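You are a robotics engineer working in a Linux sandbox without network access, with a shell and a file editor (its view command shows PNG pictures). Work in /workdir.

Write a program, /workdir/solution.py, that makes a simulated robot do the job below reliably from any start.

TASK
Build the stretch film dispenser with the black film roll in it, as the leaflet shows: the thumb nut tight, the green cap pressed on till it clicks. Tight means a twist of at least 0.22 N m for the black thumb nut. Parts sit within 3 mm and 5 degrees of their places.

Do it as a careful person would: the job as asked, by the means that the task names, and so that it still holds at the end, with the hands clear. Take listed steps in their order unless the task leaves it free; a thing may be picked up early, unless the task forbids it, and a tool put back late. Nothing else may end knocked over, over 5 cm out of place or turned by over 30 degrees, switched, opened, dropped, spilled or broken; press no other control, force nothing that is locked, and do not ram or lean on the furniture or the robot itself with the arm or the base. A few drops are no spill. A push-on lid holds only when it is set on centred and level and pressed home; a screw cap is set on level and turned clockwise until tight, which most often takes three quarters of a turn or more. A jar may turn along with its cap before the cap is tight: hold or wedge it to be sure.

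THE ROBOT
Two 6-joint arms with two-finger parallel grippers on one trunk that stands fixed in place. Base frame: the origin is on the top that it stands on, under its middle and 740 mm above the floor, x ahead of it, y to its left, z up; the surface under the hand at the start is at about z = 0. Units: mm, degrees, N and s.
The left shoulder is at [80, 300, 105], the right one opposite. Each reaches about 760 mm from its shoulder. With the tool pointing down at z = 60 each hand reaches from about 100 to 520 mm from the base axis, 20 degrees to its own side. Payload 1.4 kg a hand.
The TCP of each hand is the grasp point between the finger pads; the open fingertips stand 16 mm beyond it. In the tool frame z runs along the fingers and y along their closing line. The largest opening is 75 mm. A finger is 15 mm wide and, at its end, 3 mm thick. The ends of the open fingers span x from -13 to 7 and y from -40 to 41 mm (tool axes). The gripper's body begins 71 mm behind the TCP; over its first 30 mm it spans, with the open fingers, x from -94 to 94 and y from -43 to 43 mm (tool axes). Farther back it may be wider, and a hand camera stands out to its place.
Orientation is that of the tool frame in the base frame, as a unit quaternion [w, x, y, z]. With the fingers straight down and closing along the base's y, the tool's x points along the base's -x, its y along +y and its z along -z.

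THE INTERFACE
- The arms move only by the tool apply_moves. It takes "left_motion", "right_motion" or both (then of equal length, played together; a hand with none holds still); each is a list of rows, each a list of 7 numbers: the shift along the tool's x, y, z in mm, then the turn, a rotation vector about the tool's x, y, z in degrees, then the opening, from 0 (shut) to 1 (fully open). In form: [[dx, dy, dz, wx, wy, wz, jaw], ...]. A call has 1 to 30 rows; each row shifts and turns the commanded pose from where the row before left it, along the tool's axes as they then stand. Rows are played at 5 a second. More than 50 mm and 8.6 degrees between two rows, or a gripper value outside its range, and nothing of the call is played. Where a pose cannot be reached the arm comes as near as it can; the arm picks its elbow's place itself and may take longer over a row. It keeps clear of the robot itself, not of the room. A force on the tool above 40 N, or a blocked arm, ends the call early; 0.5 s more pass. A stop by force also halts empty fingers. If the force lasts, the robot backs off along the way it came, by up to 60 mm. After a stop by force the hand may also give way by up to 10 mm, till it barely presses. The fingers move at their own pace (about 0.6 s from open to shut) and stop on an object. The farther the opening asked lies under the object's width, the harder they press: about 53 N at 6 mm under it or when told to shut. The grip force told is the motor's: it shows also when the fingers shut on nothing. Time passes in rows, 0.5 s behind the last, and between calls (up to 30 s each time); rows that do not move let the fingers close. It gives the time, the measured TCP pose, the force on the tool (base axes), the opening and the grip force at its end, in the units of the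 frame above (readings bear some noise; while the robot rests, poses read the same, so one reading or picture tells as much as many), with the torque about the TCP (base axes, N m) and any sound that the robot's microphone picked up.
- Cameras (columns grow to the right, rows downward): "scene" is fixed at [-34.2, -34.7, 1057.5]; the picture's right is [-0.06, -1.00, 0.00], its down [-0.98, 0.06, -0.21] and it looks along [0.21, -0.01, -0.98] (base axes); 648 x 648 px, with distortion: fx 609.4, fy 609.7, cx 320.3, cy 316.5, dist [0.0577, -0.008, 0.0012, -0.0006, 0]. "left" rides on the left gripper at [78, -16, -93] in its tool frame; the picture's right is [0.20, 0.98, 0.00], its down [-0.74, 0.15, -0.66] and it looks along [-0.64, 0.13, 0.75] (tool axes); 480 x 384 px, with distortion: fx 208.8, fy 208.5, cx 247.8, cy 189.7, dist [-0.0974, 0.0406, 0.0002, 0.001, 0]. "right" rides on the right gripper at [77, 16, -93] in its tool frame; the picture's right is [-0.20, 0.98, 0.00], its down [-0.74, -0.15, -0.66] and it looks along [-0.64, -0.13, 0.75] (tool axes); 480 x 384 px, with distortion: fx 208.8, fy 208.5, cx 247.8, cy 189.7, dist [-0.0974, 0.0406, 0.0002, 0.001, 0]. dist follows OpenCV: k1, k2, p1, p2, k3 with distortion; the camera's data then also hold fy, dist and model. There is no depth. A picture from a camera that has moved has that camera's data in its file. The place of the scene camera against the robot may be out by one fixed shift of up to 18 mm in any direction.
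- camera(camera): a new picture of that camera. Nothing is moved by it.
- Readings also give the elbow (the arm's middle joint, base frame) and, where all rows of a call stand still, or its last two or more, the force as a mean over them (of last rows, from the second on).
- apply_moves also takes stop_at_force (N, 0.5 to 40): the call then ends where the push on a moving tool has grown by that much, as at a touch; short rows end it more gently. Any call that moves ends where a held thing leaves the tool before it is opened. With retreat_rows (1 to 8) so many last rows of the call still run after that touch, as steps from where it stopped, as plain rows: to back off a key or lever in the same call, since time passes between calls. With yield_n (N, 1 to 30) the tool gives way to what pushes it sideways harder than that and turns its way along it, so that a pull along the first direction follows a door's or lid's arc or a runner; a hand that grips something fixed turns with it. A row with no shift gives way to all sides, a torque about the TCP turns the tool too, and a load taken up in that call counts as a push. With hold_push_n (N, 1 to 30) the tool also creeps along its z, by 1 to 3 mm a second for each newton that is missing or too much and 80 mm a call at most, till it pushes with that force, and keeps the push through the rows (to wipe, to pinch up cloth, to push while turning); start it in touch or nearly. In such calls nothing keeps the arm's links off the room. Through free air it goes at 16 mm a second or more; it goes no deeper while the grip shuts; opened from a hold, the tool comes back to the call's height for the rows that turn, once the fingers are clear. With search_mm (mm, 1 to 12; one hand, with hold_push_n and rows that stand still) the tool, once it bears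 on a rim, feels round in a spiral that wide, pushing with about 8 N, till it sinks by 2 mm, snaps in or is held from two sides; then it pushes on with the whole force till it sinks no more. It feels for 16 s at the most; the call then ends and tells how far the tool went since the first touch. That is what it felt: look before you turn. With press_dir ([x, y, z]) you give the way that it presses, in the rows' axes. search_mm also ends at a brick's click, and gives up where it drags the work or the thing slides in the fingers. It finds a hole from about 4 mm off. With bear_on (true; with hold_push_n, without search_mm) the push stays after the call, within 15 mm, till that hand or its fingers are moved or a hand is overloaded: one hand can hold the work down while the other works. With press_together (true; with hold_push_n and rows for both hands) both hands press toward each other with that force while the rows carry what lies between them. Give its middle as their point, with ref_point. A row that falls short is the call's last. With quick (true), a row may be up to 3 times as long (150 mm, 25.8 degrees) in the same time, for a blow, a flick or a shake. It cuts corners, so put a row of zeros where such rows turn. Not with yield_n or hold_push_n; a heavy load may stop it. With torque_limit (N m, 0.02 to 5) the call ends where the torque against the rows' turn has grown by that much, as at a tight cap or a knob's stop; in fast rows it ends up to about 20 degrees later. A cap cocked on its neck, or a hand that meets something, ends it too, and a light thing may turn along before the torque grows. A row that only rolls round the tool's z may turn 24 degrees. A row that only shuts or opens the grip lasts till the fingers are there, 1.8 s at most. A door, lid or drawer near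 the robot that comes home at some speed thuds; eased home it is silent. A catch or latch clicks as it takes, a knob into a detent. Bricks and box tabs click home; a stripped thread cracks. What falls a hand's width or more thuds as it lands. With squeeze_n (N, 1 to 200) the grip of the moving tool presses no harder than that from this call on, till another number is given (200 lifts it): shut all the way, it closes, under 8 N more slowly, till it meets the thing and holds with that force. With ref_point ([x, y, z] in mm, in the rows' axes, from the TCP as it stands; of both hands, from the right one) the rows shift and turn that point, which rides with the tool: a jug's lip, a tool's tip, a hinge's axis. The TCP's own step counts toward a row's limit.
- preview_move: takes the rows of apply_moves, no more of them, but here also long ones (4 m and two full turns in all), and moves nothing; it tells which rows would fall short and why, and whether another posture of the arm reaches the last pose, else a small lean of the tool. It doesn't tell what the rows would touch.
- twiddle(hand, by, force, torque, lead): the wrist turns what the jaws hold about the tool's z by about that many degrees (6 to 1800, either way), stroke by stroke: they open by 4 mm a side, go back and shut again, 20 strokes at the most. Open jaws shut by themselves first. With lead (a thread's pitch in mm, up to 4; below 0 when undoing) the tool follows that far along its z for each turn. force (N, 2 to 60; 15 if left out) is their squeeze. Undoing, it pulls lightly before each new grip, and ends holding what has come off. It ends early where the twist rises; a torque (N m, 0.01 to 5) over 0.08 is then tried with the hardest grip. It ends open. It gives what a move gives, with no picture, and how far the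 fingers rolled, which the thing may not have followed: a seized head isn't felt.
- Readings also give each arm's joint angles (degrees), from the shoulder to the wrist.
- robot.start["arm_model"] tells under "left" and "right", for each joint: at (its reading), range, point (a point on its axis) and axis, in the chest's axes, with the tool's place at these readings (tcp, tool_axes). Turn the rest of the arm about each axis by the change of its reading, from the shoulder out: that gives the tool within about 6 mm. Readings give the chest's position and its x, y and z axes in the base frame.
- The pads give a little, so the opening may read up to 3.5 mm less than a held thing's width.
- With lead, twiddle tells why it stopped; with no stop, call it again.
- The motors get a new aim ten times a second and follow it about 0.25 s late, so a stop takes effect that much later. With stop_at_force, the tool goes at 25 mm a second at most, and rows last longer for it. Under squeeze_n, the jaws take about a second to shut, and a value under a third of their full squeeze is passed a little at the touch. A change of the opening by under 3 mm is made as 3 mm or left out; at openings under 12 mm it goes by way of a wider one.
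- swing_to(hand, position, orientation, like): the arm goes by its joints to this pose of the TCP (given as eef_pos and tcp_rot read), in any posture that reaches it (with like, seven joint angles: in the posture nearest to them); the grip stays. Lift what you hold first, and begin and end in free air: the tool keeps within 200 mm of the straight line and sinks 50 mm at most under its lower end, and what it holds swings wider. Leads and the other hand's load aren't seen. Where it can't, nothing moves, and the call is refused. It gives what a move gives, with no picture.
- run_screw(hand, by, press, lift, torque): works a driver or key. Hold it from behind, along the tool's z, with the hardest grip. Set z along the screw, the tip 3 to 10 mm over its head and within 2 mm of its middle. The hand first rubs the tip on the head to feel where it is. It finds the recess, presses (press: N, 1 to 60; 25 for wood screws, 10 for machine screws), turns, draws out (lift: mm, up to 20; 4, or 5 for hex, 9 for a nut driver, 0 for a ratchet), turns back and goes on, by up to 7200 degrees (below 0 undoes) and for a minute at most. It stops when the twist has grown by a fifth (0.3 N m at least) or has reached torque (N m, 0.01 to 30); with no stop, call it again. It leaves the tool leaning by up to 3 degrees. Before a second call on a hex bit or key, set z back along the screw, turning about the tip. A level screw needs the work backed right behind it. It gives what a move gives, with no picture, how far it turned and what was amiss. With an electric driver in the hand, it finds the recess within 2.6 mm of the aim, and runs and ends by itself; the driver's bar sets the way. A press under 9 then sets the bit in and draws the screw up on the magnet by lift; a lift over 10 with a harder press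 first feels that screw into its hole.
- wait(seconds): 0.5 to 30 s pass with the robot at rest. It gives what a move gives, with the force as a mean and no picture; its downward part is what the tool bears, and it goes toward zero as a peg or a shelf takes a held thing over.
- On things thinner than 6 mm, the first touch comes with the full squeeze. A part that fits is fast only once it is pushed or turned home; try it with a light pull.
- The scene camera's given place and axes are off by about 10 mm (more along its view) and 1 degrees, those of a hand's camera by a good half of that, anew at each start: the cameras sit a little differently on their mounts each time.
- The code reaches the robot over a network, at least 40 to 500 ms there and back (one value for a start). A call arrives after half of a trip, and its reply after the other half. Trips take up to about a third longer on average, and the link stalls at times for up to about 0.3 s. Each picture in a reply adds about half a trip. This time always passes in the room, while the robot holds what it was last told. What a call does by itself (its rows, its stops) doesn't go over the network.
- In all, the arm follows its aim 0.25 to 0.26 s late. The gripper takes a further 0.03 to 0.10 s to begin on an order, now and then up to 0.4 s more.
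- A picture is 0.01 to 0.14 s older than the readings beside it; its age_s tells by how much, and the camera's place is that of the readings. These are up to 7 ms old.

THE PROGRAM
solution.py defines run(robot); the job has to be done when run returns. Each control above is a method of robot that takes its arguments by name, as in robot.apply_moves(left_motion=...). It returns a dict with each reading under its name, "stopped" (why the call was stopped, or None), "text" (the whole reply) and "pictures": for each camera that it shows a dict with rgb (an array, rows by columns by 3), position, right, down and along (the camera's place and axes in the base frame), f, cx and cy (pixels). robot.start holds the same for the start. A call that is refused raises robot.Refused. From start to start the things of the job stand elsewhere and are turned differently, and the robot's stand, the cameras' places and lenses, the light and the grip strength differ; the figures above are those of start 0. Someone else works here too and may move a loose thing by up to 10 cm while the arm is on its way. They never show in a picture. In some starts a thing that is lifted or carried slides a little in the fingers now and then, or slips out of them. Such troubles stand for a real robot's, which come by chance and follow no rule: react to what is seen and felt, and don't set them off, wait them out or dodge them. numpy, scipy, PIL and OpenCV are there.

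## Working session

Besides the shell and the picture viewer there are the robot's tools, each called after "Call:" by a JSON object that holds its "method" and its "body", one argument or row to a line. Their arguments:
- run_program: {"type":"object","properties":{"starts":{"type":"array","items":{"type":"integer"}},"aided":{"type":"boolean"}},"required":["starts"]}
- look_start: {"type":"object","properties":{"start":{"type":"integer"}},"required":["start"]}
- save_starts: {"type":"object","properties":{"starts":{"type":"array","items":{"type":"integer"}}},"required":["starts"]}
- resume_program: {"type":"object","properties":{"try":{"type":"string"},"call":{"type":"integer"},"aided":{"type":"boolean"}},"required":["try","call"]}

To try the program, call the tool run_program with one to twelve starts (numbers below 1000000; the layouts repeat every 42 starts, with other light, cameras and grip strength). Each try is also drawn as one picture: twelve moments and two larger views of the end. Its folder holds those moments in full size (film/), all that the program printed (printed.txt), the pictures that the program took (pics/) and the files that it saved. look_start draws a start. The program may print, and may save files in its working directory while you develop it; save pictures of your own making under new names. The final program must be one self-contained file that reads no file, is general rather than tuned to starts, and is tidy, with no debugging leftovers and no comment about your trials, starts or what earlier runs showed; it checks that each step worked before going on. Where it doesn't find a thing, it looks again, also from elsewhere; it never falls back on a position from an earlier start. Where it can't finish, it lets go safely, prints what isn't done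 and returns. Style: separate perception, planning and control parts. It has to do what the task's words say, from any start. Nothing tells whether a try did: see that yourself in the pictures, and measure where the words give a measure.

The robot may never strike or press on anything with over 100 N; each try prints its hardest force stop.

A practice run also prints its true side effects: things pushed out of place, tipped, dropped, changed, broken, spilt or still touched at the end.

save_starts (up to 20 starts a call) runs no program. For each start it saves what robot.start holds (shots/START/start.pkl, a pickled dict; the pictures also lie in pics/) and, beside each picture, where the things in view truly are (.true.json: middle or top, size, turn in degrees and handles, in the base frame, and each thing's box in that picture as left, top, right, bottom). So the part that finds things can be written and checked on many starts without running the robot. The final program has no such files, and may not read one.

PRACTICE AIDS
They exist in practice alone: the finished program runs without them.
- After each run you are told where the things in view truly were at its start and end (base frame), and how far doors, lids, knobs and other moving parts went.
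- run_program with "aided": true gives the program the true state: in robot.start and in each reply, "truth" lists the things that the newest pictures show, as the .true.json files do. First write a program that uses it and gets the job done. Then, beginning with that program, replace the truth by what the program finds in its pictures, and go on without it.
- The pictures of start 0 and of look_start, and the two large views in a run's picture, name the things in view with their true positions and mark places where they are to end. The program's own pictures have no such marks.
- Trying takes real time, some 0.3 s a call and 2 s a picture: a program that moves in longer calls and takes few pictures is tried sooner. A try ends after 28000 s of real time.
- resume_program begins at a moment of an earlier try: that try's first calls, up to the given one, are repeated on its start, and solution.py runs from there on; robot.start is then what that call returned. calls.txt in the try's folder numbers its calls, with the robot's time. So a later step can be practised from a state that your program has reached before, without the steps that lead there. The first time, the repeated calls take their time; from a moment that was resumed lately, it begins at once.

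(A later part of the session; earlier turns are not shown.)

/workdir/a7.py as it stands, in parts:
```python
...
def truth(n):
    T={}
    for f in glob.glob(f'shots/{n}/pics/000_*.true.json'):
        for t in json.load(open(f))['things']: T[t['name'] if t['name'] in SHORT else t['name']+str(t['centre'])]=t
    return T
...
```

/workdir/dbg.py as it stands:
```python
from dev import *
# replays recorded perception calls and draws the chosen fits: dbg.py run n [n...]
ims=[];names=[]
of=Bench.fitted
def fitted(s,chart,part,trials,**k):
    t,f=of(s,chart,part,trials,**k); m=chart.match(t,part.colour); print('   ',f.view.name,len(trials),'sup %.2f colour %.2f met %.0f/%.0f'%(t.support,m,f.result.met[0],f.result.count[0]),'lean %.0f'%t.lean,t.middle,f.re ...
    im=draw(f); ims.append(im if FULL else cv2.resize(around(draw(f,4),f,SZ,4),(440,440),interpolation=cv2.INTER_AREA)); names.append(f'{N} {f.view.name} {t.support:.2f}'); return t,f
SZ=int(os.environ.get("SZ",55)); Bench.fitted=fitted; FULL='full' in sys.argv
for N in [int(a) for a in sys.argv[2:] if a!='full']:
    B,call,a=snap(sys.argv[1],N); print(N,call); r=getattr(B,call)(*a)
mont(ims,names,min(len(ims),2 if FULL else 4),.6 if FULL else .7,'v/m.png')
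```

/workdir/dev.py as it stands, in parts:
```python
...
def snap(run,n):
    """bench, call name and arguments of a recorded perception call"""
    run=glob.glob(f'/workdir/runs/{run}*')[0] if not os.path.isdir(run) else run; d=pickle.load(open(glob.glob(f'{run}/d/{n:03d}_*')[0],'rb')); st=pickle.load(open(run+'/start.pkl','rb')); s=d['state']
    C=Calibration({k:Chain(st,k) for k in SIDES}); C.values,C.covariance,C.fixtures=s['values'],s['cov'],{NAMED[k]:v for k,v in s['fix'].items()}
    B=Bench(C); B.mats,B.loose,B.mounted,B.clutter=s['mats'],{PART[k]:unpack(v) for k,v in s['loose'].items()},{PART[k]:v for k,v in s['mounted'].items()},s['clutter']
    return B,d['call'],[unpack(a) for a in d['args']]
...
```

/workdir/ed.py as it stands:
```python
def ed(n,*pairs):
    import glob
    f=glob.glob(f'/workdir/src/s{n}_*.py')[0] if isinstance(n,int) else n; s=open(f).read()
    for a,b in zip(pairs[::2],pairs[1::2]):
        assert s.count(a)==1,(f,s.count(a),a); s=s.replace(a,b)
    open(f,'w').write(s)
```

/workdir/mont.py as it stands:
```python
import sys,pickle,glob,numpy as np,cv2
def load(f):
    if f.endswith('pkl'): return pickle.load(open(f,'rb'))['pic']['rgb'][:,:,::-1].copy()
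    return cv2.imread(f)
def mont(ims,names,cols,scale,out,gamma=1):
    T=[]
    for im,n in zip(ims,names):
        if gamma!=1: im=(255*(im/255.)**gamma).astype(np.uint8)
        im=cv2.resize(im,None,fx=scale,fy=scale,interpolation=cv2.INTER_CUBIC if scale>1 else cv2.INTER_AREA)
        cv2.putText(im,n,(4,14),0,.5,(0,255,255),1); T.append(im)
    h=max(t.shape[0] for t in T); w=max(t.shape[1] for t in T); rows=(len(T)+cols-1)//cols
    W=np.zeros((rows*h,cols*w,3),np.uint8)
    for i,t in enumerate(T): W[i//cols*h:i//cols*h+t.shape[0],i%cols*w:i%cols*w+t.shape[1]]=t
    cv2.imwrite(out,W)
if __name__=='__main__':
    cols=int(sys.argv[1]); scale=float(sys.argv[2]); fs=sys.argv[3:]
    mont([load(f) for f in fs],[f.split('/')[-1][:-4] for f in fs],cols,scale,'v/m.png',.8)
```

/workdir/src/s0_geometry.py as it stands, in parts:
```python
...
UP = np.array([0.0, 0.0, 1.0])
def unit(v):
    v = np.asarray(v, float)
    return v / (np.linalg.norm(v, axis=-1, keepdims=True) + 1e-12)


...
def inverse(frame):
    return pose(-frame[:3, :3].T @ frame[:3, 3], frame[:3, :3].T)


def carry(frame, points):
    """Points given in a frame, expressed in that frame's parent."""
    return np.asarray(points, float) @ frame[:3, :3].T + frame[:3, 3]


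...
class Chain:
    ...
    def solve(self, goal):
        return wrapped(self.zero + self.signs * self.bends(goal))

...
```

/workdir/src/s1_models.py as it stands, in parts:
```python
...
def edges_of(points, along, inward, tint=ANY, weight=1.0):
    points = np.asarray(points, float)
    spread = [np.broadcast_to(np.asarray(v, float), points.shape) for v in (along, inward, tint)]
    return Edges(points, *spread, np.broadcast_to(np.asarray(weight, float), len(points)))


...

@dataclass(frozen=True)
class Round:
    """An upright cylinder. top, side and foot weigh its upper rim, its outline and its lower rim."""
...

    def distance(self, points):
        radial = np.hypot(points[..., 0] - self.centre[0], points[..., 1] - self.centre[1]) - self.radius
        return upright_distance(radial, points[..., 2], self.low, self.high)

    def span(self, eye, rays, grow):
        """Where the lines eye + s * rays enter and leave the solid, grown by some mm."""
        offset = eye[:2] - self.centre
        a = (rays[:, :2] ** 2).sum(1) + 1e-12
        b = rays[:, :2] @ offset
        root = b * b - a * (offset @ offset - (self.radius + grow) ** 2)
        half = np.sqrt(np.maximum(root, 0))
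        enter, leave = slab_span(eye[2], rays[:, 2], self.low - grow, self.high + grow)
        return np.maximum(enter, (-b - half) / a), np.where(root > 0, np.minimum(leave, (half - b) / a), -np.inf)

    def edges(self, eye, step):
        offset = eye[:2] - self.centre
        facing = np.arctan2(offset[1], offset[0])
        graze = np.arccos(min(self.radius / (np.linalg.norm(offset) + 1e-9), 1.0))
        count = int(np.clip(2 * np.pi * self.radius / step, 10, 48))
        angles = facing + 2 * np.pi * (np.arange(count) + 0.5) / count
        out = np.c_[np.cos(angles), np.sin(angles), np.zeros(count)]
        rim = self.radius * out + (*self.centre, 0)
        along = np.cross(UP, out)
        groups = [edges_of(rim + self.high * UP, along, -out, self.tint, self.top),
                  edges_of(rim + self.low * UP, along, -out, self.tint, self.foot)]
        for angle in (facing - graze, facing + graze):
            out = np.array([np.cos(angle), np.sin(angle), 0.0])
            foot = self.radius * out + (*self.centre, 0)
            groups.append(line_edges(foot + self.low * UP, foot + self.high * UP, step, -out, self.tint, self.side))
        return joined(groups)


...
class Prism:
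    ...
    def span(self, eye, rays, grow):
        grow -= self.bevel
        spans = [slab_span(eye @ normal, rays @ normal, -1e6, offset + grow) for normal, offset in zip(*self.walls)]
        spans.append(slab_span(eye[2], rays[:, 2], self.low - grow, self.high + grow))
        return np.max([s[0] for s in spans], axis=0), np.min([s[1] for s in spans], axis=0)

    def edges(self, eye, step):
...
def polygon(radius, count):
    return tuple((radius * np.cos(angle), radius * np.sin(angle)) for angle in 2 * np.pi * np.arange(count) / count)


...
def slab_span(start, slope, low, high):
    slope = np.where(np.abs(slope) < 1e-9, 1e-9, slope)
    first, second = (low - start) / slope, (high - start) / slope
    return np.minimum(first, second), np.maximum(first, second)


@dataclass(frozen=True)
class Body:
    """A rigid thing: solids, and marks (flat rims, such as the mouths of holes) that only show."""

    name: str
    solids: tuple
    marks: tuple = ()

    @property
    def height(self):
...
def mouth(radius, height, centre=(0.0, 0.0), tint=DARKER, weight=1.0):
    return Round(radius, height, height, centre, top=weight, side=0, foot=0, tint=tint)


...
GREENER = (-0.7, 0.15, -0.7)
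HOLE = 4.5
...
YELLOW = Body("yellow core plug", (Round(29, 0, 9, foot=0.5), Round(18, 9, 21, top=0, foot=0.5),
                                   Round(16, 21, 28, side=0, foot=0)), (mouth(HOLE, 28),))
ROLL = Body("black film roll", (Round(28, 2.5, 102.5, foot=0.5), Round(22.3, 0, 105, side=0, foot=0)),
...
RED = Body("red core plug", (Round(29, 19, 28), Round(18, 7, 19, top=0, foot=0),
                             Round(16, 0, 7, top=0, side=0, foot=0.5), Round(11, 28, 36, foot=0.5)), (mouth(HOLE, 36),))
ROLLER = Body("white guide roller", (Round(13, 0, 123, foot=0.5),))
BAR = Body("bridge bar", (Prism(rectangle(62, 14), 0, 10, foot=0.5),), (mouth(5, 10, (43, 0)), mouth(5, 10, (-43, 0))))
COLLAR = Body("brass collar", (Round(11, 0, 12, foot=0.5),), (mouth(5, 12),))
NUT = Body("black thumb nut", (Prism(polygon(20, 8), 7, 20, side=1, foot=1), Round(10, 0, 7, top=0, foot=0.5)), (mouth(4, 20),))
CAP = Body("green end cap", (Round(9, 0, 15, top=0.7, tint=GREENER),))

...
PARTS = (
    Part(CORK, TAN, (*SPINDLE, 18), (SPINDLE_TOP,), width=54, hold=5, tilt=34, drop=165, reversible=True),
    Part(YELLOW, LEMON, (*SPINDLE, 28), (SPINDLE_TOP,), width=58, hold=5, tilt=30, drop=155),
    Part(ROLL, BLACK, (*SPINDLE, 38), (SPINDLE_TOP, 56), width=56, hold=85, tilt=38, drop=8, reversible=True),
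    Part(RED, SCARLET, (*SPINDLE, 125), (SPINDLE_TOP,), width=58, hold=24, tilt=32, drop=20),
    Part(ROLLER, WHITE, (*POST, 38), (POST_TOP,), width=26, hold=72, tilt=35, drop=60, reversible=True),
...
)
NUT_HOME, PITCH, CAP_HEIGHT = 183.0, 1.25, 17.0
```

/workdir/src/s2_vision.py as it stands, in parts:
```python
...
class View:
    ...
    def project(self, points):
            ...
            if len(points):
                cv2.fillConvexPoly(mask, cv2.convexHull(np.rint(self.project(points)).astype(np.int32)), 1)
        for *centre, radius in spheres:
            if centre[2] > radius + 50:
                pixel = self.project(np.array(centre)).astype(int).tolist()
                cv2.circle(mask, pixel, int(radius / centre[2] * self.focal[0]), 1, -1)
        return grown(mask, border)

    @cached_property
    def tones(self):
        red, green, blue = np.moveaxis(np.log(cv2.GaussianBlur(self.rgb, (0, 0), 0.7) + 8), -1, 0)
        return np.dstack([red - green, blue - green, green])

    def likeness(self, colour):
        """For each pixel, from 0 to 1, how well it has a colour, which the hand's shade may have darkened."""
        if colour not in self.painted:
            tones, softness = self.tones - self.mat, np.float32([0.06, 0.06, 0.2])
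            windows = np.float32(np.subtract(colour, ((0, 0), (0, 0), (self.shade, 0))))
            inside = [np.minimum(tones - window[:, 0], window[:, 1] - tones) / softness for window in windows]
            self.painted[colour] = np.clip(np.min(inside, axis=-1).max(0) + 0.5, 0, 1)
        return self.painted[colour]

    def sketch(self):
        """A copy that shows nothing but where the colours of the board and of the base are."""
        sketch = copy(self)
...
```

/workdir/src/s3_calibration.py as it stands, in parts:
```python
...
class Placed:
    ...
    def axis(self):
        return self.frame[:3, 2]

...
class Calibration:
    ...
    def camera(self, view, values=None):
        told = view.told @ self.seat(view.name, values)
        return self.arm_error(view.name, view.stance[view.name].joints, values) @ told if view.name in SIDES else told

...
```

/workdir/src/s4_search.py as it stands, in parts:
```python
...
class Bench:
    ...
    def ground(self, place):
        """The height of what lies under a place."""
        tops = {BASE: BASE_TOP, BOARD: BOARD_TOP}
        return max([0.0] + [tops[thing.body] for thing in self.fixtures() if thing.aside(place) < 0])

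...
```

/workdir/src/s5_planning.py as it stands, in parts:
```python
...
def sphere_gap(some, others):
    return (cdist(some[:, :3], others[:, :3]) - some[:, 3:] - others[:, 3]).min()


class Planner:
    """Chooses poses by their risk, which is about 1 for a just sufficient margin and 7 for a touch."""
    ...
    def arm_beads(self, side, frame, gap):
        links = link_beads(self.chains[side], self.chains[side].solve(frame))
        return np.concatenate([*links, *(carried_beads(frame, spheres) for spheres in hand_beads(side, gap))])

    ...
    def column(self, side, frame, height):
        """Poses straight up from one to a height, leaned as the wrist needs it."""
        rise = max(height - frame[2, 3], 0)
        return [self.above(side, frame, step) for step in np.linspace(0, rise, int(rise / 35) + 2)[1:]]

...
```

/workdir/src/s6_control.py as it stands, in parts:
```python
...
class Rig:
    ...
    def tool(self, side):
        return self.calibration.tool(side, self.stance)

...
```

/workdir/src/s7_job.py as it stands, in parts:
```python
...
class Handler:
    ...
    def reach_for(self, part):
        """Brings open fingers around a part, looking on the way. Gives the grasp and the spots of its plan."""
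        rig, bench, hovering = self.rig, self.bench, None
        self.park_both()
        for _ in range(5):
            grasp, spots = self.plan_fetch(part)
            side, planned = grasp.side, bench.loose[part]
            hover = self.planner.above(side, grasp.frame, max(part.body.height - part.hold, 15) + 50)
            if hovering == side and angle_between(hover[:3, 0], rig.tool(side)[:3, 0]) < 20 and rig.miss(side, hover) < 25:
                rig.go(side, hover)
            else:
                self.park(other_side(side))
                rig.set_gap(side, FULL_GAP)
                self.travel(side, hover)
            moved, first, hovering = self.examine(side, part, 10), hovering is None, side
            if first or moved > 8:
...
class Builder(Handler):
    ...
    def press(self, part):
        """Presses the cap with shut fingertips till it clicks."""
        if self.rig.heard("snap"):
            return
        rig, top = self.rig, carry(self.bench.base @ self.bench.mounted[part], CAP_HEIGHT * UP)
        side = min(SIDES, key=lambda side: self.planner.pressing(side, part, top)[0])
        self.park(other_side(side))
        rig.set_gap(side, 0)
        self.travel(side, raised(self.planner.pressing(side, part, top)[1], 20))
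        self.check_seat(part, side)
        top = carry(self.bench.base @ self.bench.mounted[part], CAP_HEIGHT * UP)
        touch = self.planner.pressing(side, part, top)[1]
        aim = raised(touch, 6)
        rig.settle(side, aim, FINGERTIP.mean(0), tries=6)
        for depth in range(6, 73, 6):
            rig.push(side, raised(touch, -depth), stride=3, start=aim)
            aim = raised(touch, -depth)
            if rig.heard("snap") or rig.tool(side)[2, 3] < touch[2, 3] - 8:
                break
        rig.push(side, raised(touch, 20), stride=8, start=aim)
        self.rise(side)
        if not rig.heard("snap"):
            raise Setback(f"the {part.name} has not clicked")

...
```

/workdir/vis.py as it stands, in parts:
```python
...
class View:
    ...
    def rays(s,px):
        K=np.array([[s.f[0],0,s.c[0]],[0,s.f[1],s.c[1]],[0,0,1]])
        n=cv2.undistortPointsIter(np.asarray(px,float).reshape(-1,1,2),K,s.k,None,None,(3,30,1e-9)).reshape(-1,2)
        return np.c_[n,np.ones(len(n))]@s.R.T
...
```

```bash
cd /workdir && export OMP_NUM_THREADS=1 OPENBLAS_NUM_THREADS=1 && cat > c1.py <<'E'
from dev import *
ims=[];names=[]
for run,ns in (('039_start3',(96,97,98,99,107,108,109)),('039_start4',(94,95,96,97,99)),('040_start5',(109,110,112,113,115,101))):
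  for n in ns:
    B,call,a=snap(run,n); v=a[0] if call=='examine' else a[0][0]; g=a[2]
    c=v.project(carry(inverse(B.calibration.camera(v)),g.middle)); S=26
    c=np.clip(c,S,v.size-S).astype(int); im=v.rgb[c[1]-S:c[1]+S,c[0]-S:c[0]+S,::-1]
    im=(255*np.clip(im/np.percentile(im,99),0,1)**.8).astype(np.uint8)
    ims.append(im); names.append(f'{run[-1]} {n} t{v.truth["green end cap"]["tilt"]}')
mont(ims,names,6,4.5,'v/m.png')
print(v.truth['green end cap'])
E
python3 c1.py; ./lg 039_start3 640 672;  ./lg 039_start4 640 696; ./lg 040_start5 700 750
```

```text
{'name': 'green end cap', 'centre': [306.0, -28.0, 196.0], 'size': [18.0, 18.0, 17.0], 'yaw': -34.0, 'tilt': 143, 'foot_top_z': [182.0, 211.0]}
 643 907 plan_fetch cap right cost 1.1 tilt -2 head 21 gap 36 DETOUR 4s
 645 918 #94 examine cap moved [-1. 0.4 0.8] lean 46 sup 0.76 rel [172. -188.] truth [181. -185.] z0.0 tilt0 7.3s
 651 931 #95 examine cap moved [0.6 0.6 -2.5] lean 48 sup 0.60 rel [172.7 -187.4] truth [181. -185.] z0.0 tilt0 0.4s
 654 934 reach_for at [-6.1 -1.9 6.3] 19s
 658 942 take gap 16.0 19s
 671 958 set_down 0s
 642 979 veto left hand would fall short: row 10, 11, 12, 13, 14, 15, 16, 17 (row 10: the arm would meet the other arm; short by 32.0 mm and 6.0 degrees; no clear p
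 644 979 veto left hand would fall short: row 10, 11, 12, 13, 14, 15, 16, 17 (row 10: the arm would meet the other arm; short by 32.0 mm and 6.0 degrees; no clear p
 646 979 veto left hand would fall short: row 10, 11, 12, 13, 14, 15, 16, 17 (row 10: the arm would meet the other arm; short by 55.0 mm and 10.0 degrees; no clear 
 647 979 veto left hand would fall short: row 10, 11, 12, 13, 14, 15, 16, 17 (row 10: the arm would meet the other arm; short by 55.0 mm and 10.0 degrees; no clear 
 648 979 veto left hand would fall short: row 9, 10, 11, 12, 13, 14, 15, 16, 17 (row 9: the arm would meet the other arm; short by 4.0 mm and 1.0 degrees; no clear 
 649 979 veto left hand would fall short: row 9, 10, 11, 12, 13, 14, 15, 16, 17 (row 9: the arm would meet the other arm; short by 4.0 mm and 1.0 degrees; no clear 
 649 979 plan_fetch cap right cost 11.5 tilt 21 head 19 gap 36 4s
 654 1001 #91 examine cap moved [-8.9 40.5 -0.6] lean 166 sup 0.79 rel [164.7 69.9] truth [166. 76.] z0.0 tilt0 7.7s
 658 1001 plan_fetch SETBACK no way to take the green end cap
 658 1001 reach_for SETBACK no way to take the green end cap
 658 1001 take SETBACK no way to take the green end cap
 695 1084 #92 find_fixtures True [314.2 15.] -0 7.2s
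 695 1084 #93 find_parts cap[483. 93.]79 1.8s
 695 1084 recover 9s
 713 1119 set_down 1s
 715 1124 plan_fetch cap right cost 0.2 tilt 25 head 75 gap 36 1s
 719 1135 #96 examine cap moved [-5.6 14. 2.7] lean 60 sup 0.96 rel [-142.1 98.2] truth [-141. 97.] z-3.0 tilt87 5.9s
 720 1135 veto left hand would fall short: row 5, 6, 7, 8, 9, 10, 11, 12, 13, 14, 15 (row 5: the arm would meet the other arm; short by 23.0 mm and 2.0 degrees; no c
 721 1135 veto left hand would fall short: row 5, 6, 7, 8, 9, 10, 11, 12, 13, 14, 15 (row 5: the arm would meet the other arm; short by 23.0 mm and 2.0 degrees; no c
 722 1135 veto left hand would fall short: row 5, 6, 7, 8, 9, 10, 11, 12, 13, 14 (row 5: the arm would meet the other arm; short by 50.0 mm and 6.0 degrees; no clear
 723 1135 veto left hand would fall short: row 5, 6, 7, 8, 9, 10, 11, 12, 13, 14 (row 5: the arm would meet the other arm; short by 48.0 mm and 6.0 degrees; no clear
 724 1135 veto left hand would fall short: row 5, 6, 7, 8, 9, 10, 11, 12, 13, 14 (row 5: the arm would meet the other arm; short by 47.0 mm and 6.0 degrees; no clear
 725 1135 veto left hand would fall short: row 5, 6, 7, 8, 9, 10, 11, 12, 13, 14 (row 5: the arm would meet the other arm; short by 47.0 mm and 6.0 degrees; no clear
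 726 1135 veto left hand would fall short: row 5, 6, 7, 8, 9, 10, 11, 12, 13, 14 (row 5: the arm would meet the other arm; short by 46.0 mm and 7.0 degrees; no clear
 727 1135 veto left hand would fall short: row 4, 5, 6, 7, 8, 9, 10, 11, 12, 13 (row 4: the arm would meet the other arm; short by 25.0 mm and 4.0 degrees; no clear 
 728 1135 veto left hand would fall short: row 4, 5, 6, 7, 8, 9, 10, 11, 12, 13 (row 4: the arm would meet the other arm; short by 24.0 mm and 4.0 degrees; no clear 
 730 1135 plan_fetch cap right cost 1.9 tilt -36 head 87 gap 36 1s
 732 1146 #97 examine cap moved [-1.2 1. -0.4] lean 60 sup 0.75 rel [-143.3 99.2] truth [-141. 97.] z-3.0 tilt87 0.2s
 736 1151 #98 examine cap moved [-0.9 -0.7 0.9] lean 64 sup 0.63 rel [-144.2 98.5] truth [-141. 97.] z-3.0 tilt87 0.2s
 739 1155 reach_for at [-1.2 -8. 4.5] 8s
 743 1163 take gap 18.9 8s
 749 1174 #99 follow_base left True [0.1 -2.2 -0.2] 0.1s
 749 1174 bring_over Mounting(cost=0.5, yaw=260, release=172) ['right', 'left'] 0s
 File "solution.py", line 2067, in free_hands
 self.rise(self.load.side)
 ~~~~~~~~~^^^^^^^^^^^^^^^^
 File "solution.py", line 1733, in rise
 self.rig.go(side, *self.planner.column(side, self.rig.tool(side), self.ceiling(side)), stride=20)
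 ~~~~~~~~~~~^^^^^^^^^^^^^^^^^^^^^^^^^^^^^^^^^^^^^^^^^^^^^^^^^^^^^^^^^^^^^^^^^^^^^^^^^^^^^^^^^^^^^^
 File "solution.py", line 1658, in go
 raise Setback(f"the {side} hand did not get where it was sent")
<run_path>.Setback: the right hand did not get where it was sent

During handling of the above exception, another exception occurred:

Traceback (most recent call last):
 File "solution.py", line 2193, in run
 try: _run(_Robot(robot))
 ~~~~^^^^^^^^^^^^^^^
 File "solution.py", line 2117, in run
 builder.free_hands()
 ~~~~~~~~~~~~~~~~~~^^
 File "solution.py", line 2072, in free_hands
 self.release()
 ~~~~~~~~~~~~^^
 File "solution.py", line 1845, in release
 self.rise(side)
 ~~~~~~~~~^^^^^^
 File "solution.py", line 1733, in rise
 self.rig.go(side, *self.planner.column(side, self.rig.tool(side), self.ceiling(side)), stride=20)
 ~~~~~~~~~~~^^^^^^^^^^^^^^^^^^^^^^^^^^^^^^^^^^^^^^^^^^^^^^^^^^^^^^^^^^^^^^^^^^^^^^^^^^^^^^^^^^^^^^
 File "solution.py", line 1658, in go
 raise Setback(f"the {side} hand did not get where it was sent")
<run_path>.Setback: the right hand did not get where it was sent
```

View /workdir/v/m.png

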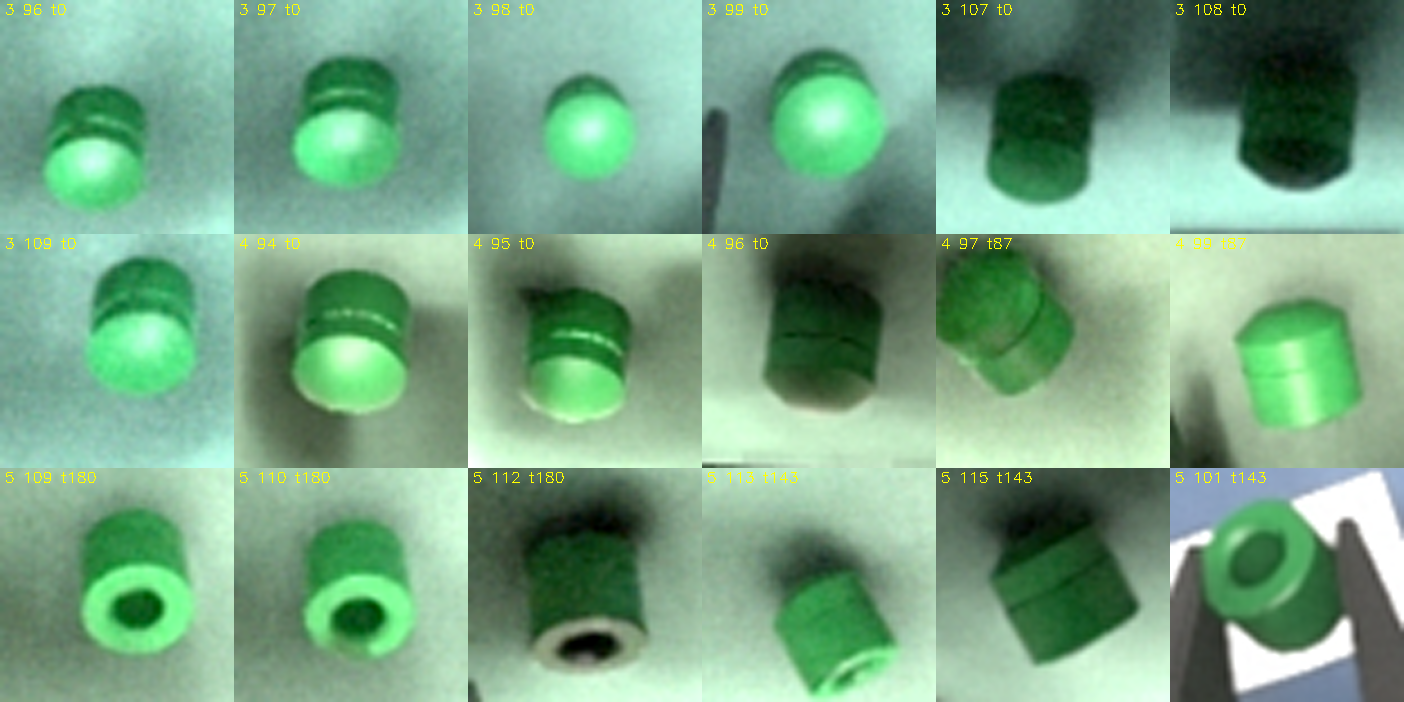

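```bash
cd /workdir && ls runs/040_start5 runs/040_start5/film; tail -14 runs/040_start5/calls.txt | cut -c1-260; tail -5 runs/040_start5/printed.txt; cat bundle.py | head -5; sed -n 1,40p a7.py
```

```text
runs/040_start5:
calls.txt
d
film
film.png
log.txt
pics
printed.txt
solution.py
start.pkl

runs/040_start5/film:
00_0s.png
01_45s.png
02_103s.png
03_147s.png
04_231s.png
05_361s.png
06_556s.png
07_732s.png
08_912s.png
09_1075s.png
10_1289s.png
11_1550s.png
1008 1532.1 s apply_moves
1009 1533.1 s apply_moves
1010 1534.1 s apply_moves
1011 1535.0 s apply_moves
1012 1536.0 s apply_moves
1013 1537.0 s apply_moves
1014 1538.9 s apply_moves
1015 1540.3 s apply_moves
1016 1542.1 s apply_moves
1017 1543.6 s apply_moves
1018 1545.4 s apply_moves
1019 1546.9 s apply_moves
1020 1548.5 s apply_moves
1021 1550.1 s apply_moves
    self.rig.go(side, *self.planner.column(side, self.rig.tool(side), self.ceiling(side)), stride=20)
    ~~~~~~~~~~~^^^^^^^^^^^^^^^^^^^^^^^^^^^^^^^^^^^^^^^^^^^^^^^^^^^^^^^^^^^^^^^^^^^^^^^^^^^^^^^^^^^^^^
  File "solution.py", line 1658, in go
    raise Setback(f"the {side} hand did not get where it was sent")
<run_path>.Setback: the right hand did not get where it was sent
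from xp import *
from scipy.spatial import cKDTree
import s3_calibration as s3
def bundle(makers,g0,sig,items,C,rounds=6,spread0=2.5,freeze=False):
    """makers: {name: make(g)->Body}; items: dict(view, things=[Placed], blockers, fixtures=[names], fingers)"""
from dev import *
from multiprocessing import Pool
def truth(n):
    T={}
    for f in glob.glob(f'shots/{n}/pics/000_*.true.json'):
        for t in json.load(open(f))['things']: T[t['name'] if t['name'] in SHORT else t['name']+str(t['centre'])]=t
    return T
def go(n):
    st=pickle.load(open(f'shots/{n}/start.pkl','rb')); C=Calibration({k:Chain(st,k) for k in SIDES}); B=Bench(C); T=truth(n); r=T[ROLLER.name]['centre']; b=np.array([r[0]-83,r[1]+260,0.]); b[:2]=np.round(b[:2]/5)*5
    C.set_fixture(BASE,pose(b)); C.set_fixture(BOARD,pose(b+[25,-215,0])); P=Planner(C.chains,B,lambda *a:True); cl=[]
    for x,y,rad,h in [(90,275,27,85),(140,355,27,85),(40,355,27,85),(-25,285,13,18),(-45,355,13,18)]:
        cl+=[(b[0]+x+i,b[1]+y+j,z) for i in range(-27,28,6) for j in range(-27,28,6) for z in range(6,h+12,12) if np.hypot(i,j)<rad]
    cl+=[(b[0]+268+i,b[1]+j,z) for i in range(0,60,6) for j in range(-170,170,6) for z in range(6,160,12)]; B.clutter=np.array(cl)
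    for p in PARTS:
        t=T.get(p.name)
        if t: c=np.array(t['centre'],float); B.loose[p]=Placed(p.body,pose(c*(1,1,0))@resting(p.body,t['tilt'] if t['tilt']>10 else 0,t['yaw']+(90*(t['tilt']>10)),max(0,t['foot_top_z'][0])))
    out=f'{n:2d}'; t0=time.time()
    for k,p in KEY.items():
        if p not in B.loose: continue
        g,spots=P.fetching(p,B.loose[p])
        if spots:
            c,f=P.setting_down(g.side,p,g.held,spots,P.space(p)); q=(f@g.held); out+=f' DETOUR({g.side[0]},{g.cost:.1f},{q[:2,3].round()},lean{angle_between(q[:3,2],UP):.0f})'
            g,spots=P.fetching(p,Placed(p.body,pose(q[:3,3]*(1,1,0))))
        if g.side is None: out+=f' {k}:NONE'; continue
        m=P.mounting(g.side,p,g.held,P.space(p)); busy=[P.over_seat(p,g.held,m.yaw,h) for h in (CRUISE,p.entries[0],m.release)]
        lo=P.lookout(other_side(g.side),carry(B.base,p.seat),busy,release_gap(p),p); tilt=np.degrees(np.arctan2(-g.held[0,2],-g.held[2,2]))
        out+=f' {k}:{g.side[0]}{tilt:.0f},{g.cost:.1f}'+('!!' if g.cost>6 else '')+(f'+{m.release-p.seat[2]:.0f}' if m.release>p.seat[2] else '')+('X' if lo is None else '')
        del B.loose[p]; B.mounted[p]=twist([*p.seat,0,0,90])
        if k=='nut': s=[P.stroke(sd,p,carry(B.base,(0,43,200)),54) for sd in SIDES]; out+='[%s]'%','.join(str(0 if x[2] is None else 6*len(x[2])) for x in s)
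    print(out,'%.0fs'%(time.time()-t0),flush=True)
if __name__=='__main__': Pool(2).map(go,[int(a) for a in sys.argv[1:]] or range(40),1)
```

View /workdir/runs/040_start5/film/11_1550s.png

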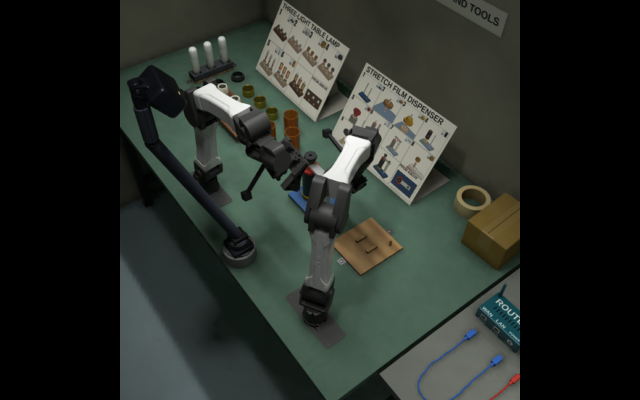

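```bash
cd /workdir && grep -n "1014\|1015\|1016\|1017\|1018\|1019\|1020" runs/040_start5/log.txt | head; grep -c veto runs/*/log.txt | tail -5; ./lg 040_start6 | grep -v "veto\|measure\|align" | awk '{print}' | cut -c1-150 | head -150
```

```text
111: 377   541 bring_over Mounting(cost=np.float64(0.1691970101927015), yaw=90, release=161) ['right', 'left'] 0s
178: 648  1015   #89 measure nut moved [-0.1 -0.1 -0.5] in base [  0.1  43.  183.8] axis [0.2 0.2] sup 0.83 truth [ 0. 42.] z183.0 tilt0 byaw-90.0 b[305.0, 15.0] 0.9s
275:1014  1539     force right [0.4, -6.7, 17.5]
276:1016  1542 thread SETBACK the green end cap does not go on
277:1016  1542 attempt =========== cap False 64s
runs/038_start1/log.txt:2
runs/039_start3/log.txt:37
runs/039_start4/log.txt:11
runs/040_start5/log.txt:17
runs/040_start6/log.txt:3
 26 45 #0 find_fixtures True [298.4 -38.6] -1 10.6s
 26 45 #1 find_parts roll[453. -39.]64 roller[381. -303.]79 red[441. -159.]85 yellow[399. 126.]84 nut[258. -306.]72 cork[177. -135.]87 bar[327. -258.]
 26 45 recover 18s
 28 45 plan_fetch cork left cost 0.3 tilt 34 head -75 gap 72 1s
 32 72 #2 examine cork moved [-1.2 -4.3 0.2] lean 0 sup 0.91 rel [-123.3 -100.2] truth [-119. -97.] z0.0 tilt0 0.3s
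 36 72 plan_fetch cork left cost 0.3 tilt 34 head -75 gap 72 1s
 38 76 #3 examine cork moved [-1.2 0.1 0.] lean 0 sup 0.88 rel [-124.8 -100.] truth [-119. -97.] z0.0 tilt0 0.2s
 42 80 #4 examine cork moved [0.1 -0.9 0.1] lean 0 sup 0.81 rel [-124.9 -100.8] truth [-119. -97.] z0.0 tilt0 0.2s
 48 86 reach_for at [0. 0. 8.8] 2s
 53 95 take gap 52.0 2s
 58 103 #5 follow_base right True [-0.9 -1.2 -0.1] 0.1s
 58 103 bring_over Mounting(cost=0.3, yaw=40, release=107) ['left', 'right'] 1s
 61 105 lower to 210.0 in base [-0. 42.7 209.5] axis [-0.2 0.3] 0s
 75 118 thread foot 185.0 1s
 80 125 lower to 107 in base [-0. 43. 106.] axis [0.1 0.3] 0s
 81 127 >> ['left_motion'] ['heard: thud']
 84 129 attempt =========== cork True 22s
 88 137 plan_fetch yellow left cost 0.7 tilt 30 head 75 gap 75 1s
 92 149 #10 examine yellow moved [4.2 2.6 -0.7] lean 0 sup 0.88 rel [103.9 170.8] truth [102. 167.] z0.0 tilt0 0.3s
 93 149 plan_fetch yellow left cost 0.5 tilt 30 head 60 gap 75 1s
 95 152 #11 examine yellow moved [0.8 -0.3 -0.4] lean 0 sup 0.90 rel [104.7 170.4] truth [102. 167.] z0.0 tilt0 0.2s
 98 155 #12 examine yellow moved [0.1 -0.8 0.4] lean 0 sup 0.96 rel [104.8 169.3] truth [102. 167.] z0.0 tilt0 0.3s
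 102 160 reach_for at [0.7 -0.1 8.4] 2s
 106 167 take gap 56.0 3s
 111 177 #13 follow_base right True [0.2 0.3 0.2] 0.1s
 111 177 bring_over Mounting(cost=0.3, yaw=40, release=111) ['left', 'right'] 1s
 114 180 lower to 210.0 in base [-0.3 42.3 205.9] axis [-0. -0.1] 0s
 126 191 thread foot 189.4 1s
 131 198 lower to 111 in base [-0.4 42.3 110.6] axis [0.3 0.1] 0s
 135 202 attempt =========== yellow True 6s
 138 210 plan_fetch roll right cost 0.5 tilt 38 head 45 gap 74 1s
 142 217 #18 examine roll moved [12.2 -2.7 -0.] lean 0 sup 0.78 rel [165.1 -0.1] truth [167. 0.] z0.0 tilt0 0.4s
 143 217 plan_fetch roll right cost 0.6 tilt 38 head 45 gap 74 1s
 145 220 #19 examine roll moved [0.4 -1.3 -0.2] lean 0 sup 0.82 rel [165.6 -1.4] truth [167. 0.] z0.0 tilt0 0.3s
 150 225 #20 examine roll moved [-1.4 -0.5 0.7] lean 0 sup 0.75 rel [163.9 -1.9] truth [167. 0.] z0.0 tilt0 0.3s
 158 234 reach_for at [1. 0.2 85.9] 2s
 162 241 take gap 55.0 2s
 167 249 #21 follow_base left True [-0.3 0.9 0.2] 0.1s
 167 249 bring_over Mounting(cost=0.1, yaw=150, release=38) ['right', 'left'] 0s
 170 252 lower to 210.0 in base [0.4 42. 205.] axis [0.7 0.7] 0s
 190 270 thread foot 185.5 1s
 197 281 lower to 70 in base [2.1 41.8 66.5] axis [-0.3 0.2] 0s
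 213 295 thread foot 50.3 1s
 215 298 lower to 38 in base [2.4 42.9 40.1] axis [-0.1 0.1] 0s
 220 303 attempt =========== roll True 6s
 223 311 plan_fetch red right cost 0.2 tilt 32 head 15 gap 75 0s
 229 321 #28 examine red moved [-4.6 -1.5 0.] lean 0 sup 0.81 rel [136.5 -121.] truth [140. -118.] z0.0 tilt0 0.3s
 230 321 plan_fetch red right cost 0.2 tilt 32 head 15 gap 75 0s
 232 323 #29 examine red moved [0.4 -0.1 0.2] lean 0 sup 0.78 rel [136.9 -121.1] truth [140. -118.] z0.0 tilt0 0.3s
 237 328 #30 examine red moved [-0.2 0.4 0.6] lean 0 sup 0.79 rel [136.7 -120.6] truth [140. -118.] z0.0 tilt0 0.4s
 242 334 reach_for at [0.8 -0.2 23.8] 2s
 247 343 take gap 56.3 2s
 251 349 #31 follow_base left True [-0.4 -1.5 -0.6] 0.1s
 251 349 bring_over Mounting(cost=0.0, yaw=140, release=125) ['right', 'left'] 0s
 254 352 lower to 210.0 in base [0.6 43. 208.5] axis [-0.5 0.3] 0s
 274 370 thread foot 188.4 1s
 278 376 lower to 125 in base [1. 42.4 126.] axis [-0.4 -0.5] 0s
 282 379 attempt =========== red True 5s
 286 388 plan_fetch roller right cost 0.2 tilt 35 head 0 gap 44 0s
 291 395 #36 examine roller moved [-2.1 -1. -0.1] lean 0 sup 0.75 rel [79.2 -263.6] truth [83. -260.] z8.0 tilt0 0.4s
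 292 395 plan_fetch roller right cost 0.2 tilt 35 head 0 gap 44 0s
 294 397 #37 examine roller moved [0.7 -0.7 -0.2] lean 0 sup 0.87 rel [79.9 -264.3] truth [83. -260.] z8.0 tilt0 0.2s
 297 401 #38 examine roller moved [-0.1 0.3 0.7] lean 0 sup 0.75 rel [79.9 -263.9] truth [83. -260.] z8.0 tilt0 0.2s
 299 404 reach_for at [0. 0.3 71.3] 2s
 303 412 take gap 25.1 2s
 307 420 #39 follow_base left True [0.3 -1.7 0.2] 0.1s
 307 420 bring_over Mounting(cost=0.0, yaw=130, release=38) ['right', 'left'] 0s
 310 422 lower to 194.0 in base [0.5 -42.3 192.] axis [0.1 0.1] 0s
 330 441 thread foot 172.9 1s
 338 453 lower to 38 in base [1.6 -42.4 39.1] axis [-0.7 -0.3] 0s
 342 457 attempt =========== roller True 4s
 346 466 plan_fetch bar right cost 0.7 tilt 32 head 90 gap 46 0s
 350 473 #44 examine bar moved [-5.3 1. 10.7] lean 0 sup 0.94 rel [21.5 -216.5] truth [25. -215.] z18.0 tilt0 0.4s
 351 473 plan_fetch bar right cost 0.6 tilt 32 head 89 gap 46 0s
 353 474 #45 examine bar moved [-0.4 0.3 0.5] lean 0 sup 0.95 rel [21.1 -216.2] truth [25. -215.] z18.0 tilt0 0.2s
 357 479 #46 examine bar moved [0.8 -0.6 0.] lean 0 sup 0.79 rel [21.9 -216.9] truth [25. -215.] z18.0 tilt0 0.2s
 359 482 reach_for at [0. -0.7 8.8] 1s
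 363 489 take gap 27.0 1s
 367 497 #47 follow_base left True [0.3 -0.2 -0.7] 0.1s
 367 497 bring_over Mounting(cost=0.1, yaw=90, release=161) ['right', 'left'] 0s
 370 500 lower to 210.0 in base [1.6 0.8 206.3] axis [0.2 0.5] yaw 89.8 0s
 385 514 thread foot 185.9 1s
 385 514 lower to 194.0 in base [0.4 0.5 185.9] axis [0.5 0.1] yaw 90.2 0s
 391 520 thread foot 169.4 1s
 393 522 lower to 161 in base [0.6 0.8 163.4] axis [-0.7 -0.2] yaw 89.6 0s
 397 525 attempt =========== bar True 4s
 400 534 plan_fetch collar right cost 0.6 tilt 30 head 75 gap 40 1s
 405 544 #53 examine collar moved [-0.6 0.3 -0.2] lean 0 sup 0.88 rel [95.1 4.3] truth [96. 5.] z0.0 tilt0 0.2s
 408 544 plan_fetch collar right cost 0.6 tilt 37 head -240 gap 40 1s
 413 555 #54 examine collar moved [-1.4 2. -0.4] lean 0 sup 0.86 rel [93.8 6.3] truth [96. 5.] z0.0 tilt0 0.2s
 417 559 #55 examine collar moved [0.2 0.7 0.2] lean 0 sup 0.87 rel [93.9 7.1] truth [96. 5.] z0.0 tilt0 0.2s
 419 562 reach_for at [0.6 -0.5 9.9] 3s
 423 570 take gap 19.2 3s
 427 577 #56 follow_base left True [0.5 -0.9 0.2] 0.1s
 427 577 bring_over Mounting(cost=0.0, yaw=140, release=171) ['right', 'left'] 0s
 430 580 lower to 210.0 in base [1.5 43.5 207.8] axis [0.3 -0.] 0s
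 449 597 thread foot 188.1 1s
 451 599 lower to 171 in base [2.9 44.1 171.5] axis [-0.3 -0.1] 0s
 455 602 attempt =========== collar True 5s
 458 610 plan_fetch nut right cost 0.2 tilt 28 head -30 gap 58 0s
 462 618 #61 examine nut moved [2.7 -1.9 0.6] lean 0 sup 0.86 rel [-40.3 -267.4] truth [-36. -263.] z8.0 tilt0 0.7s
 463 618 plan_fetch nut right cost 0.2 tilt 28 head -30 gap 58 0s
 465 621 #62 examine nut moved [-0.2 -0.6 0.4] lean 0 sup 0.89 rel [-40.5 -268.] truth [-36. -263.] z8.0 tilt0 0.6s
 468 625 #63 examine nut moved [0.1 0.8 0.3] lean 0 sup 0.82 rel [-40.4 -267.1] truth [-36. -263.] z8.0 tilt0 0.6s
 475 632 reach_for at [0.1 -1.1 12.7] 2s
 478 639 take gap 37.8 2s
 483 647 #64 follow_base left True [-0.4 0. 0.1] 0.1s
 483 647 bring_over Mounting(cost=0.0, yaw=140, release=190) ['right', 'left'] 0s
 486 650 lower to 210.0 in base [-0.5 43.6 210.9] axis [-0.1 -0.3] 0s
 506 669 thread foot 191.3 2s
 508 671 lower to 190 in base [1.4 42. 191.5] axis [0. -0.5] 0s
 652 994 tighten 19s
 652 994 attempt =========== nut True 27s
 654 999 plan_fetch cap right cost 0.3 tilt 25 head 0 gap 36 0s
 658 1006 #90 examine cap moved [-2.3 -3. -0.7] lean 0 sup 0.72 rel [210.1 -281.6] truth [214. -274.] z0.0 tilt0 0.2s
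 659 1006 plan_fetch cap right cost 0.3 tilt 25 head 0 gap 36 0s
 661 1008 #91 examine cap moved [0.5 -1.9 -1.1] lean 13 sup 0.78 rel [210.7 -283.4] truth [214. -274.] z0.0 tilt0 5.8s
 668 1021 #92 examine cap moved [2.6 1.7 -1.9] lean 0 sup 0.83 rel [213.3 -281.6] truth [214. -274.] z0.0 tilt0 0.2s
 671 1024 plan_fetch cap right cost 0.3 tilt 25 head 0 gap 36 0s
 673 1026 #93 examine cap moved [-1.1 0.1 -0.2] lean 0 sup 0.79 rel [212.3 -281.5] truth [214. -274.] z0.0 tilt0 0.2s
 680 1032 #94 examine cap moved [1.5 -1.3 -0.] lean 0 sup 0.85 rel [213.8 -282.9] truth [214. -274.] z0.0 tilt0 0.3s
 685 1038 reach_for at [0.8 -2. 11.3] 8s
 689 1046 take gap 16.4 8s
 696 1057 #95 follow_base left True [0.3 -0.2 0.7] 0.1s
 696 1057 bring_over Mounting(cost=0.0, yaw=130, release=172) ['right', 'left'] 0s
 699 1060 lower to 194.0 in base [0.6 -42.6 194.4] axis [-0.3 0.1] 0s
 762 1119 thread foot 171.5 3s
 762 1119 lower to 172 in base [4.2 -41.1 171.5] axis [-1. -1.] 0s
 780 1141 >> ['right_motion'] ['heard: snap']
 782 1144 press 1s
 782 1144 attempt =========== cap True 13s
```

```bash
cd /workdir && export OMP_NUM_THREADS=1 OPENBLAS_NUM_THREADS=1 && cat > c2.py <<'E'
from dev import *
B,call,a=snap('040_start5',129); v=a[0][0]; C=B.calibration; P=Planner(C.chains,B,lambda *a:True)
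t=C.tool('right',v.stance); print(t, v.stance['right'].joints, C.chains['right'].solve(t), C.chains['right'].limits.T)
for f in P.column('right',t,240): print(f[:3,3],f[:3,2],C.chains['right'].solve(f))
print(sphere_gap(P.arm_beads('right',t,18),P.arm_beads('left',C.tool('left',v.stance),75)), [sphere_gap(P.arm_beads('right',f,18),P.arm_beads('left',C.tool('left',v.stance),75)) for f in P.column('right',t,240)])
E
python3 c2.py
```

```text
[[ -0.14   0.99  -0.07 302.32]
 [  0.8    0.16   0.59 -33.24]
 [  0.59   0.03  -0.81 196.35]
 [  0.     0.     0.     1.  ]] [ 28.1   0.6 101.6  61.6  54.7 108.4] [ 27.32   0.64 101.41  63.73  56.42 112.  ] [[-148.  -88.    2.  -88.    2. -118.]
 [ 173.  118.  175.   88.  178.  118.]]
[302.32 -33.24 218.18] [-0.07  0.59 -0.81] [ 27.32   0.99  96.09  68.71  56.42 112.  ]
[302.32 -33.24 240.  ] [-0.07  0.59 -0.81] [ 27.32   1.76  90.27  73.75  56.42 112.  ]
80.82784636801132 [np.float64(79.0976462965705), np.float64(76.51281766764144)]
```

```bash
cd /workdir && cp -r src keep/src_v1 && export OMP_NUM_THREADS=1 OPENBLAS_NUM_THREADS=1 && cat > e1.py <<'E'
from ed import ed
ed(1,'''        offset = eye[:2] - self.centre
        a = (rays[:, :2] ** 2).sum(1) + 1e-12
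        b = rays[:, :2] @ offset
        root = b * b - a * (offset @ offset - (self.radius + grow) ** 2)
        half = np.sqrt(np.maximum(root, 0))
        enter, leave = slab_span(eye[2], rays[:, 2], self.low - grow, self.high + grow)
        return np.maximum(enter, (-b - half) / a), np.where(root > 0, np.minimum(leave, (half - b) / a), -np.inf)
''','''        return common_span([ball_span(eye[:2] - self.centre, rays[:, :2], self.radius + grow),
                            slab_span(eye[2], rays[:, 2], self.low - grow, self.high + grow)])
''',
'''        groups = [edges_of(rim + self.high * UP, along, -out, self.tint, self.top),
                  edges_of(rim + self.low * UP, along, -out, self.tint, self.foot)]
''','''        walled = (np.cos(angles - facing) > np.cos(graze)) & (self.high > self.low)
        groups = [edges_of(rim + height * UP, along, -out, np.outer(~(walled & faced), self.tint), weight)
                  for height, faced, weight in ((self.high, eye[2] > self.high, self.top),
                                                (self.low, eye[2] < self.low, self.foot))]
''',
'''@dataclass(frozen=True)
class Prism:''','''class Dome(Round):
    """The top of a ball, on a level circle about the axis."""

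    def ball(self):
        rise = self.high - self.low
        radius = (self.radius ** 2 + rise ** 2) / (2 * rise)
        return (self.high - radius) * UP, radius

    def hull(self):
        return np.concatenate([np.c_[polygon(radius, 16), np.full(16, height)]
                               for radius, height in ((self.radius, self.low), (self.radius / 3, self.high))])

    def span(self, eye, rays, grow):
        centre, radius = self.ball()
        return common_span([ball_span(eye - centre, rays, radius + grow),
                            slab_span(eye[2], rays[:, 2], self.low - grow, self.high + grow)])

    def edges(self, eye, step):
        centre, radius = self.ball()
        sight, near = unit(eye - centre), radius / np.linalg.norm(eye - centre)
        across = unit(np.cross(sight, UP))
        out = np.array(polygon(1, int(2 * np.pi * radius / step) + 1)) @ [across, np.cross(sight, across)]
        points = centre + radius * (near * sight + np.sqrt(max(1 - near ** 2, 0)) * out)
        return edges_of(points, np.cross(sight, out), -out, self.tint, self.side * (points[:, 2] > self.low))


@dataclass(frozen=True)
class Prism:''',
'''        spans.append(slab_span(eye[2], rays[:, 2], self.low - grow, self.high + grow))
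        return np.max([s[0] for s in spans], axis=0), np.min([s[1] for s in spans], axis=0)
''','''        return common_span(spans + [slab_span(eye[2], rays[:, 2], self.low - grow, self.high + grow)])
''',
'''    return np.minimum(first, second), np.maximum(first, second)
''','''    return np.minimum(first, second), np.maximum(first, second)


def ball_span(start, slopes, radius):
    a, b = (slopes ** 2).sum(1) + 1e-12, slopes @ start
    half = np.sqrt(np.maximum(b * b - a * (start @ start - radius ** 2), 0))
    return (-b - half) / a, (half - b) / a


def common_span(spans):
    return np.max([enter for enter, _ in spans], axis=0), np.min([leave for _, leave in spans], axis=0)
''',
'''    def distance(self, points):
        return np.min([solid.distance''','''    @cached_property
    def leans(self):
        """The leans of the axis at which a round body can rest on the ground."""
        profile = np.float32(np.c_[np.hypot(*self.hull[:, :2].T), self.hull[:, 2]].round(1))
        outward, upward = np.diff(cv2.convexHull(np.r_[profile, profile * np.float32((-1, 1))])[:, 0], axis=0).T
        return sorted({0, 180, *np.degrees(np.arctan2(np.abs(upward), outward))[np.hypot(outward, upward) > 6].round()})

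    def distance(self, points):
        return np.min([solid.distance''',
'''Round(16, 21, 28, side=0, foot=0)), (mouth(HOLE, 28),))''','''Round(16, 21, 28, side=0, foot=0)), (mouth(HOLE, 28), mouth(HOLE, 0)))''',
'''                             Round(16, 0, 7, top=0, side=0, foot=0.5), Round(11, 28, 36, foot=0.5)), (mouth(HOLE, 36),))''',
'''                             Round(16, 0, 7, top=0, side=0, foot=0.5), Round(11, 28, 36, foot=0.5)),
           (mouth(HOLE, 36), mouth(HOLE, 0)))''',
'''Round(10, 0, 7, top=0, foot=0.5)), (mouth(4, 20),))''','''Round(10, 0, 7, top=0, foot=0.5)),
           (mouth(4, 20), mouth(4, 0)))''',
'''(Round(9, 0, 15, top=0.7, tint=GREENER),))''','''(Round(9, 0, 14, tint=GREENER), Dome(9, 14, 17, tint=GREENER)), (mouth(4.3, 0),))''',
'''NUT_HOME, PITCH, CAP_HEIGHT = 183.0, 1.25, 17.0''','''NUT_HOME = 183.0''')
import re
s=open('src/s7_job.py').read().replace('CAP_HEIGHT','part.body.height'); open('src/s7_job.py','w').write(s)
E
python3 e1.py; grep -n PITCH src/*.py; python3 -c "
from dev import *
for p in PARTS: print(p.name,p.body.leans)"; SZ=30 python3 dbg.py 039_start3 96 97 98 99 107 108 109
```

```text
cork brake disc [0, np.float32(90.0), 180]
yellow core plug [0, np.float32(90.0), np.float32(124.0), 180]
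black film roll [0, np.float32(24.0), np.float32(90.0), np.float32(156.0), 180]
red core plug [0, np.float32(56.0), np.float32(90.0), np.float32(156.0), 180]
white guide roller [0, np.float32(90.0), 180]
bridge bar [0, np.float32(90.0), 180]
brass collar [0, np.float32(90.0), 180]
black thumb nut [0, np.float32(35.0), np.float32(90.0), 180]
green end cap [0, np.float32(90.0), np.float32(153.0), 180]
96 examine
    left 1 sup 0.86 colour 0.89 met 21/24 lean 0 [170.74  -8.12   8.31] [] []
97 examine
    left 1 sup 0.78 colour 0.92 met 19/24 lean 0 [169.93  -8.59   7.79] [] []
98 examine
    left 1 sup 0.55 colour 0.87 met 13/23 lean 49 [167.9   -3.32  10.87] [] []
    left 31 sup 0.94 colour 0.95 met 20/21 lean 25 [167.53  -3.94  12.83] [] []
99 examine
    left 1 sup 0.65 colour 0.93 met 17/26 lean 31 [166.52  -4.2   12.47] [] []
107 examine
    left 1 sup 0.74 colour 0.87 met 19/25 lean 31 [171.92  94.87  11.26] [] []
108 examine
    left 1 sup 0.81 colour 0.59 met 27/31 lean 27 [172.77  95.82  10.27] [] []
109 examine
    left 1 sup 0.87 colour 0.94 met 22/25 lean 0 [169.87   8.86   8.03] [] []
```

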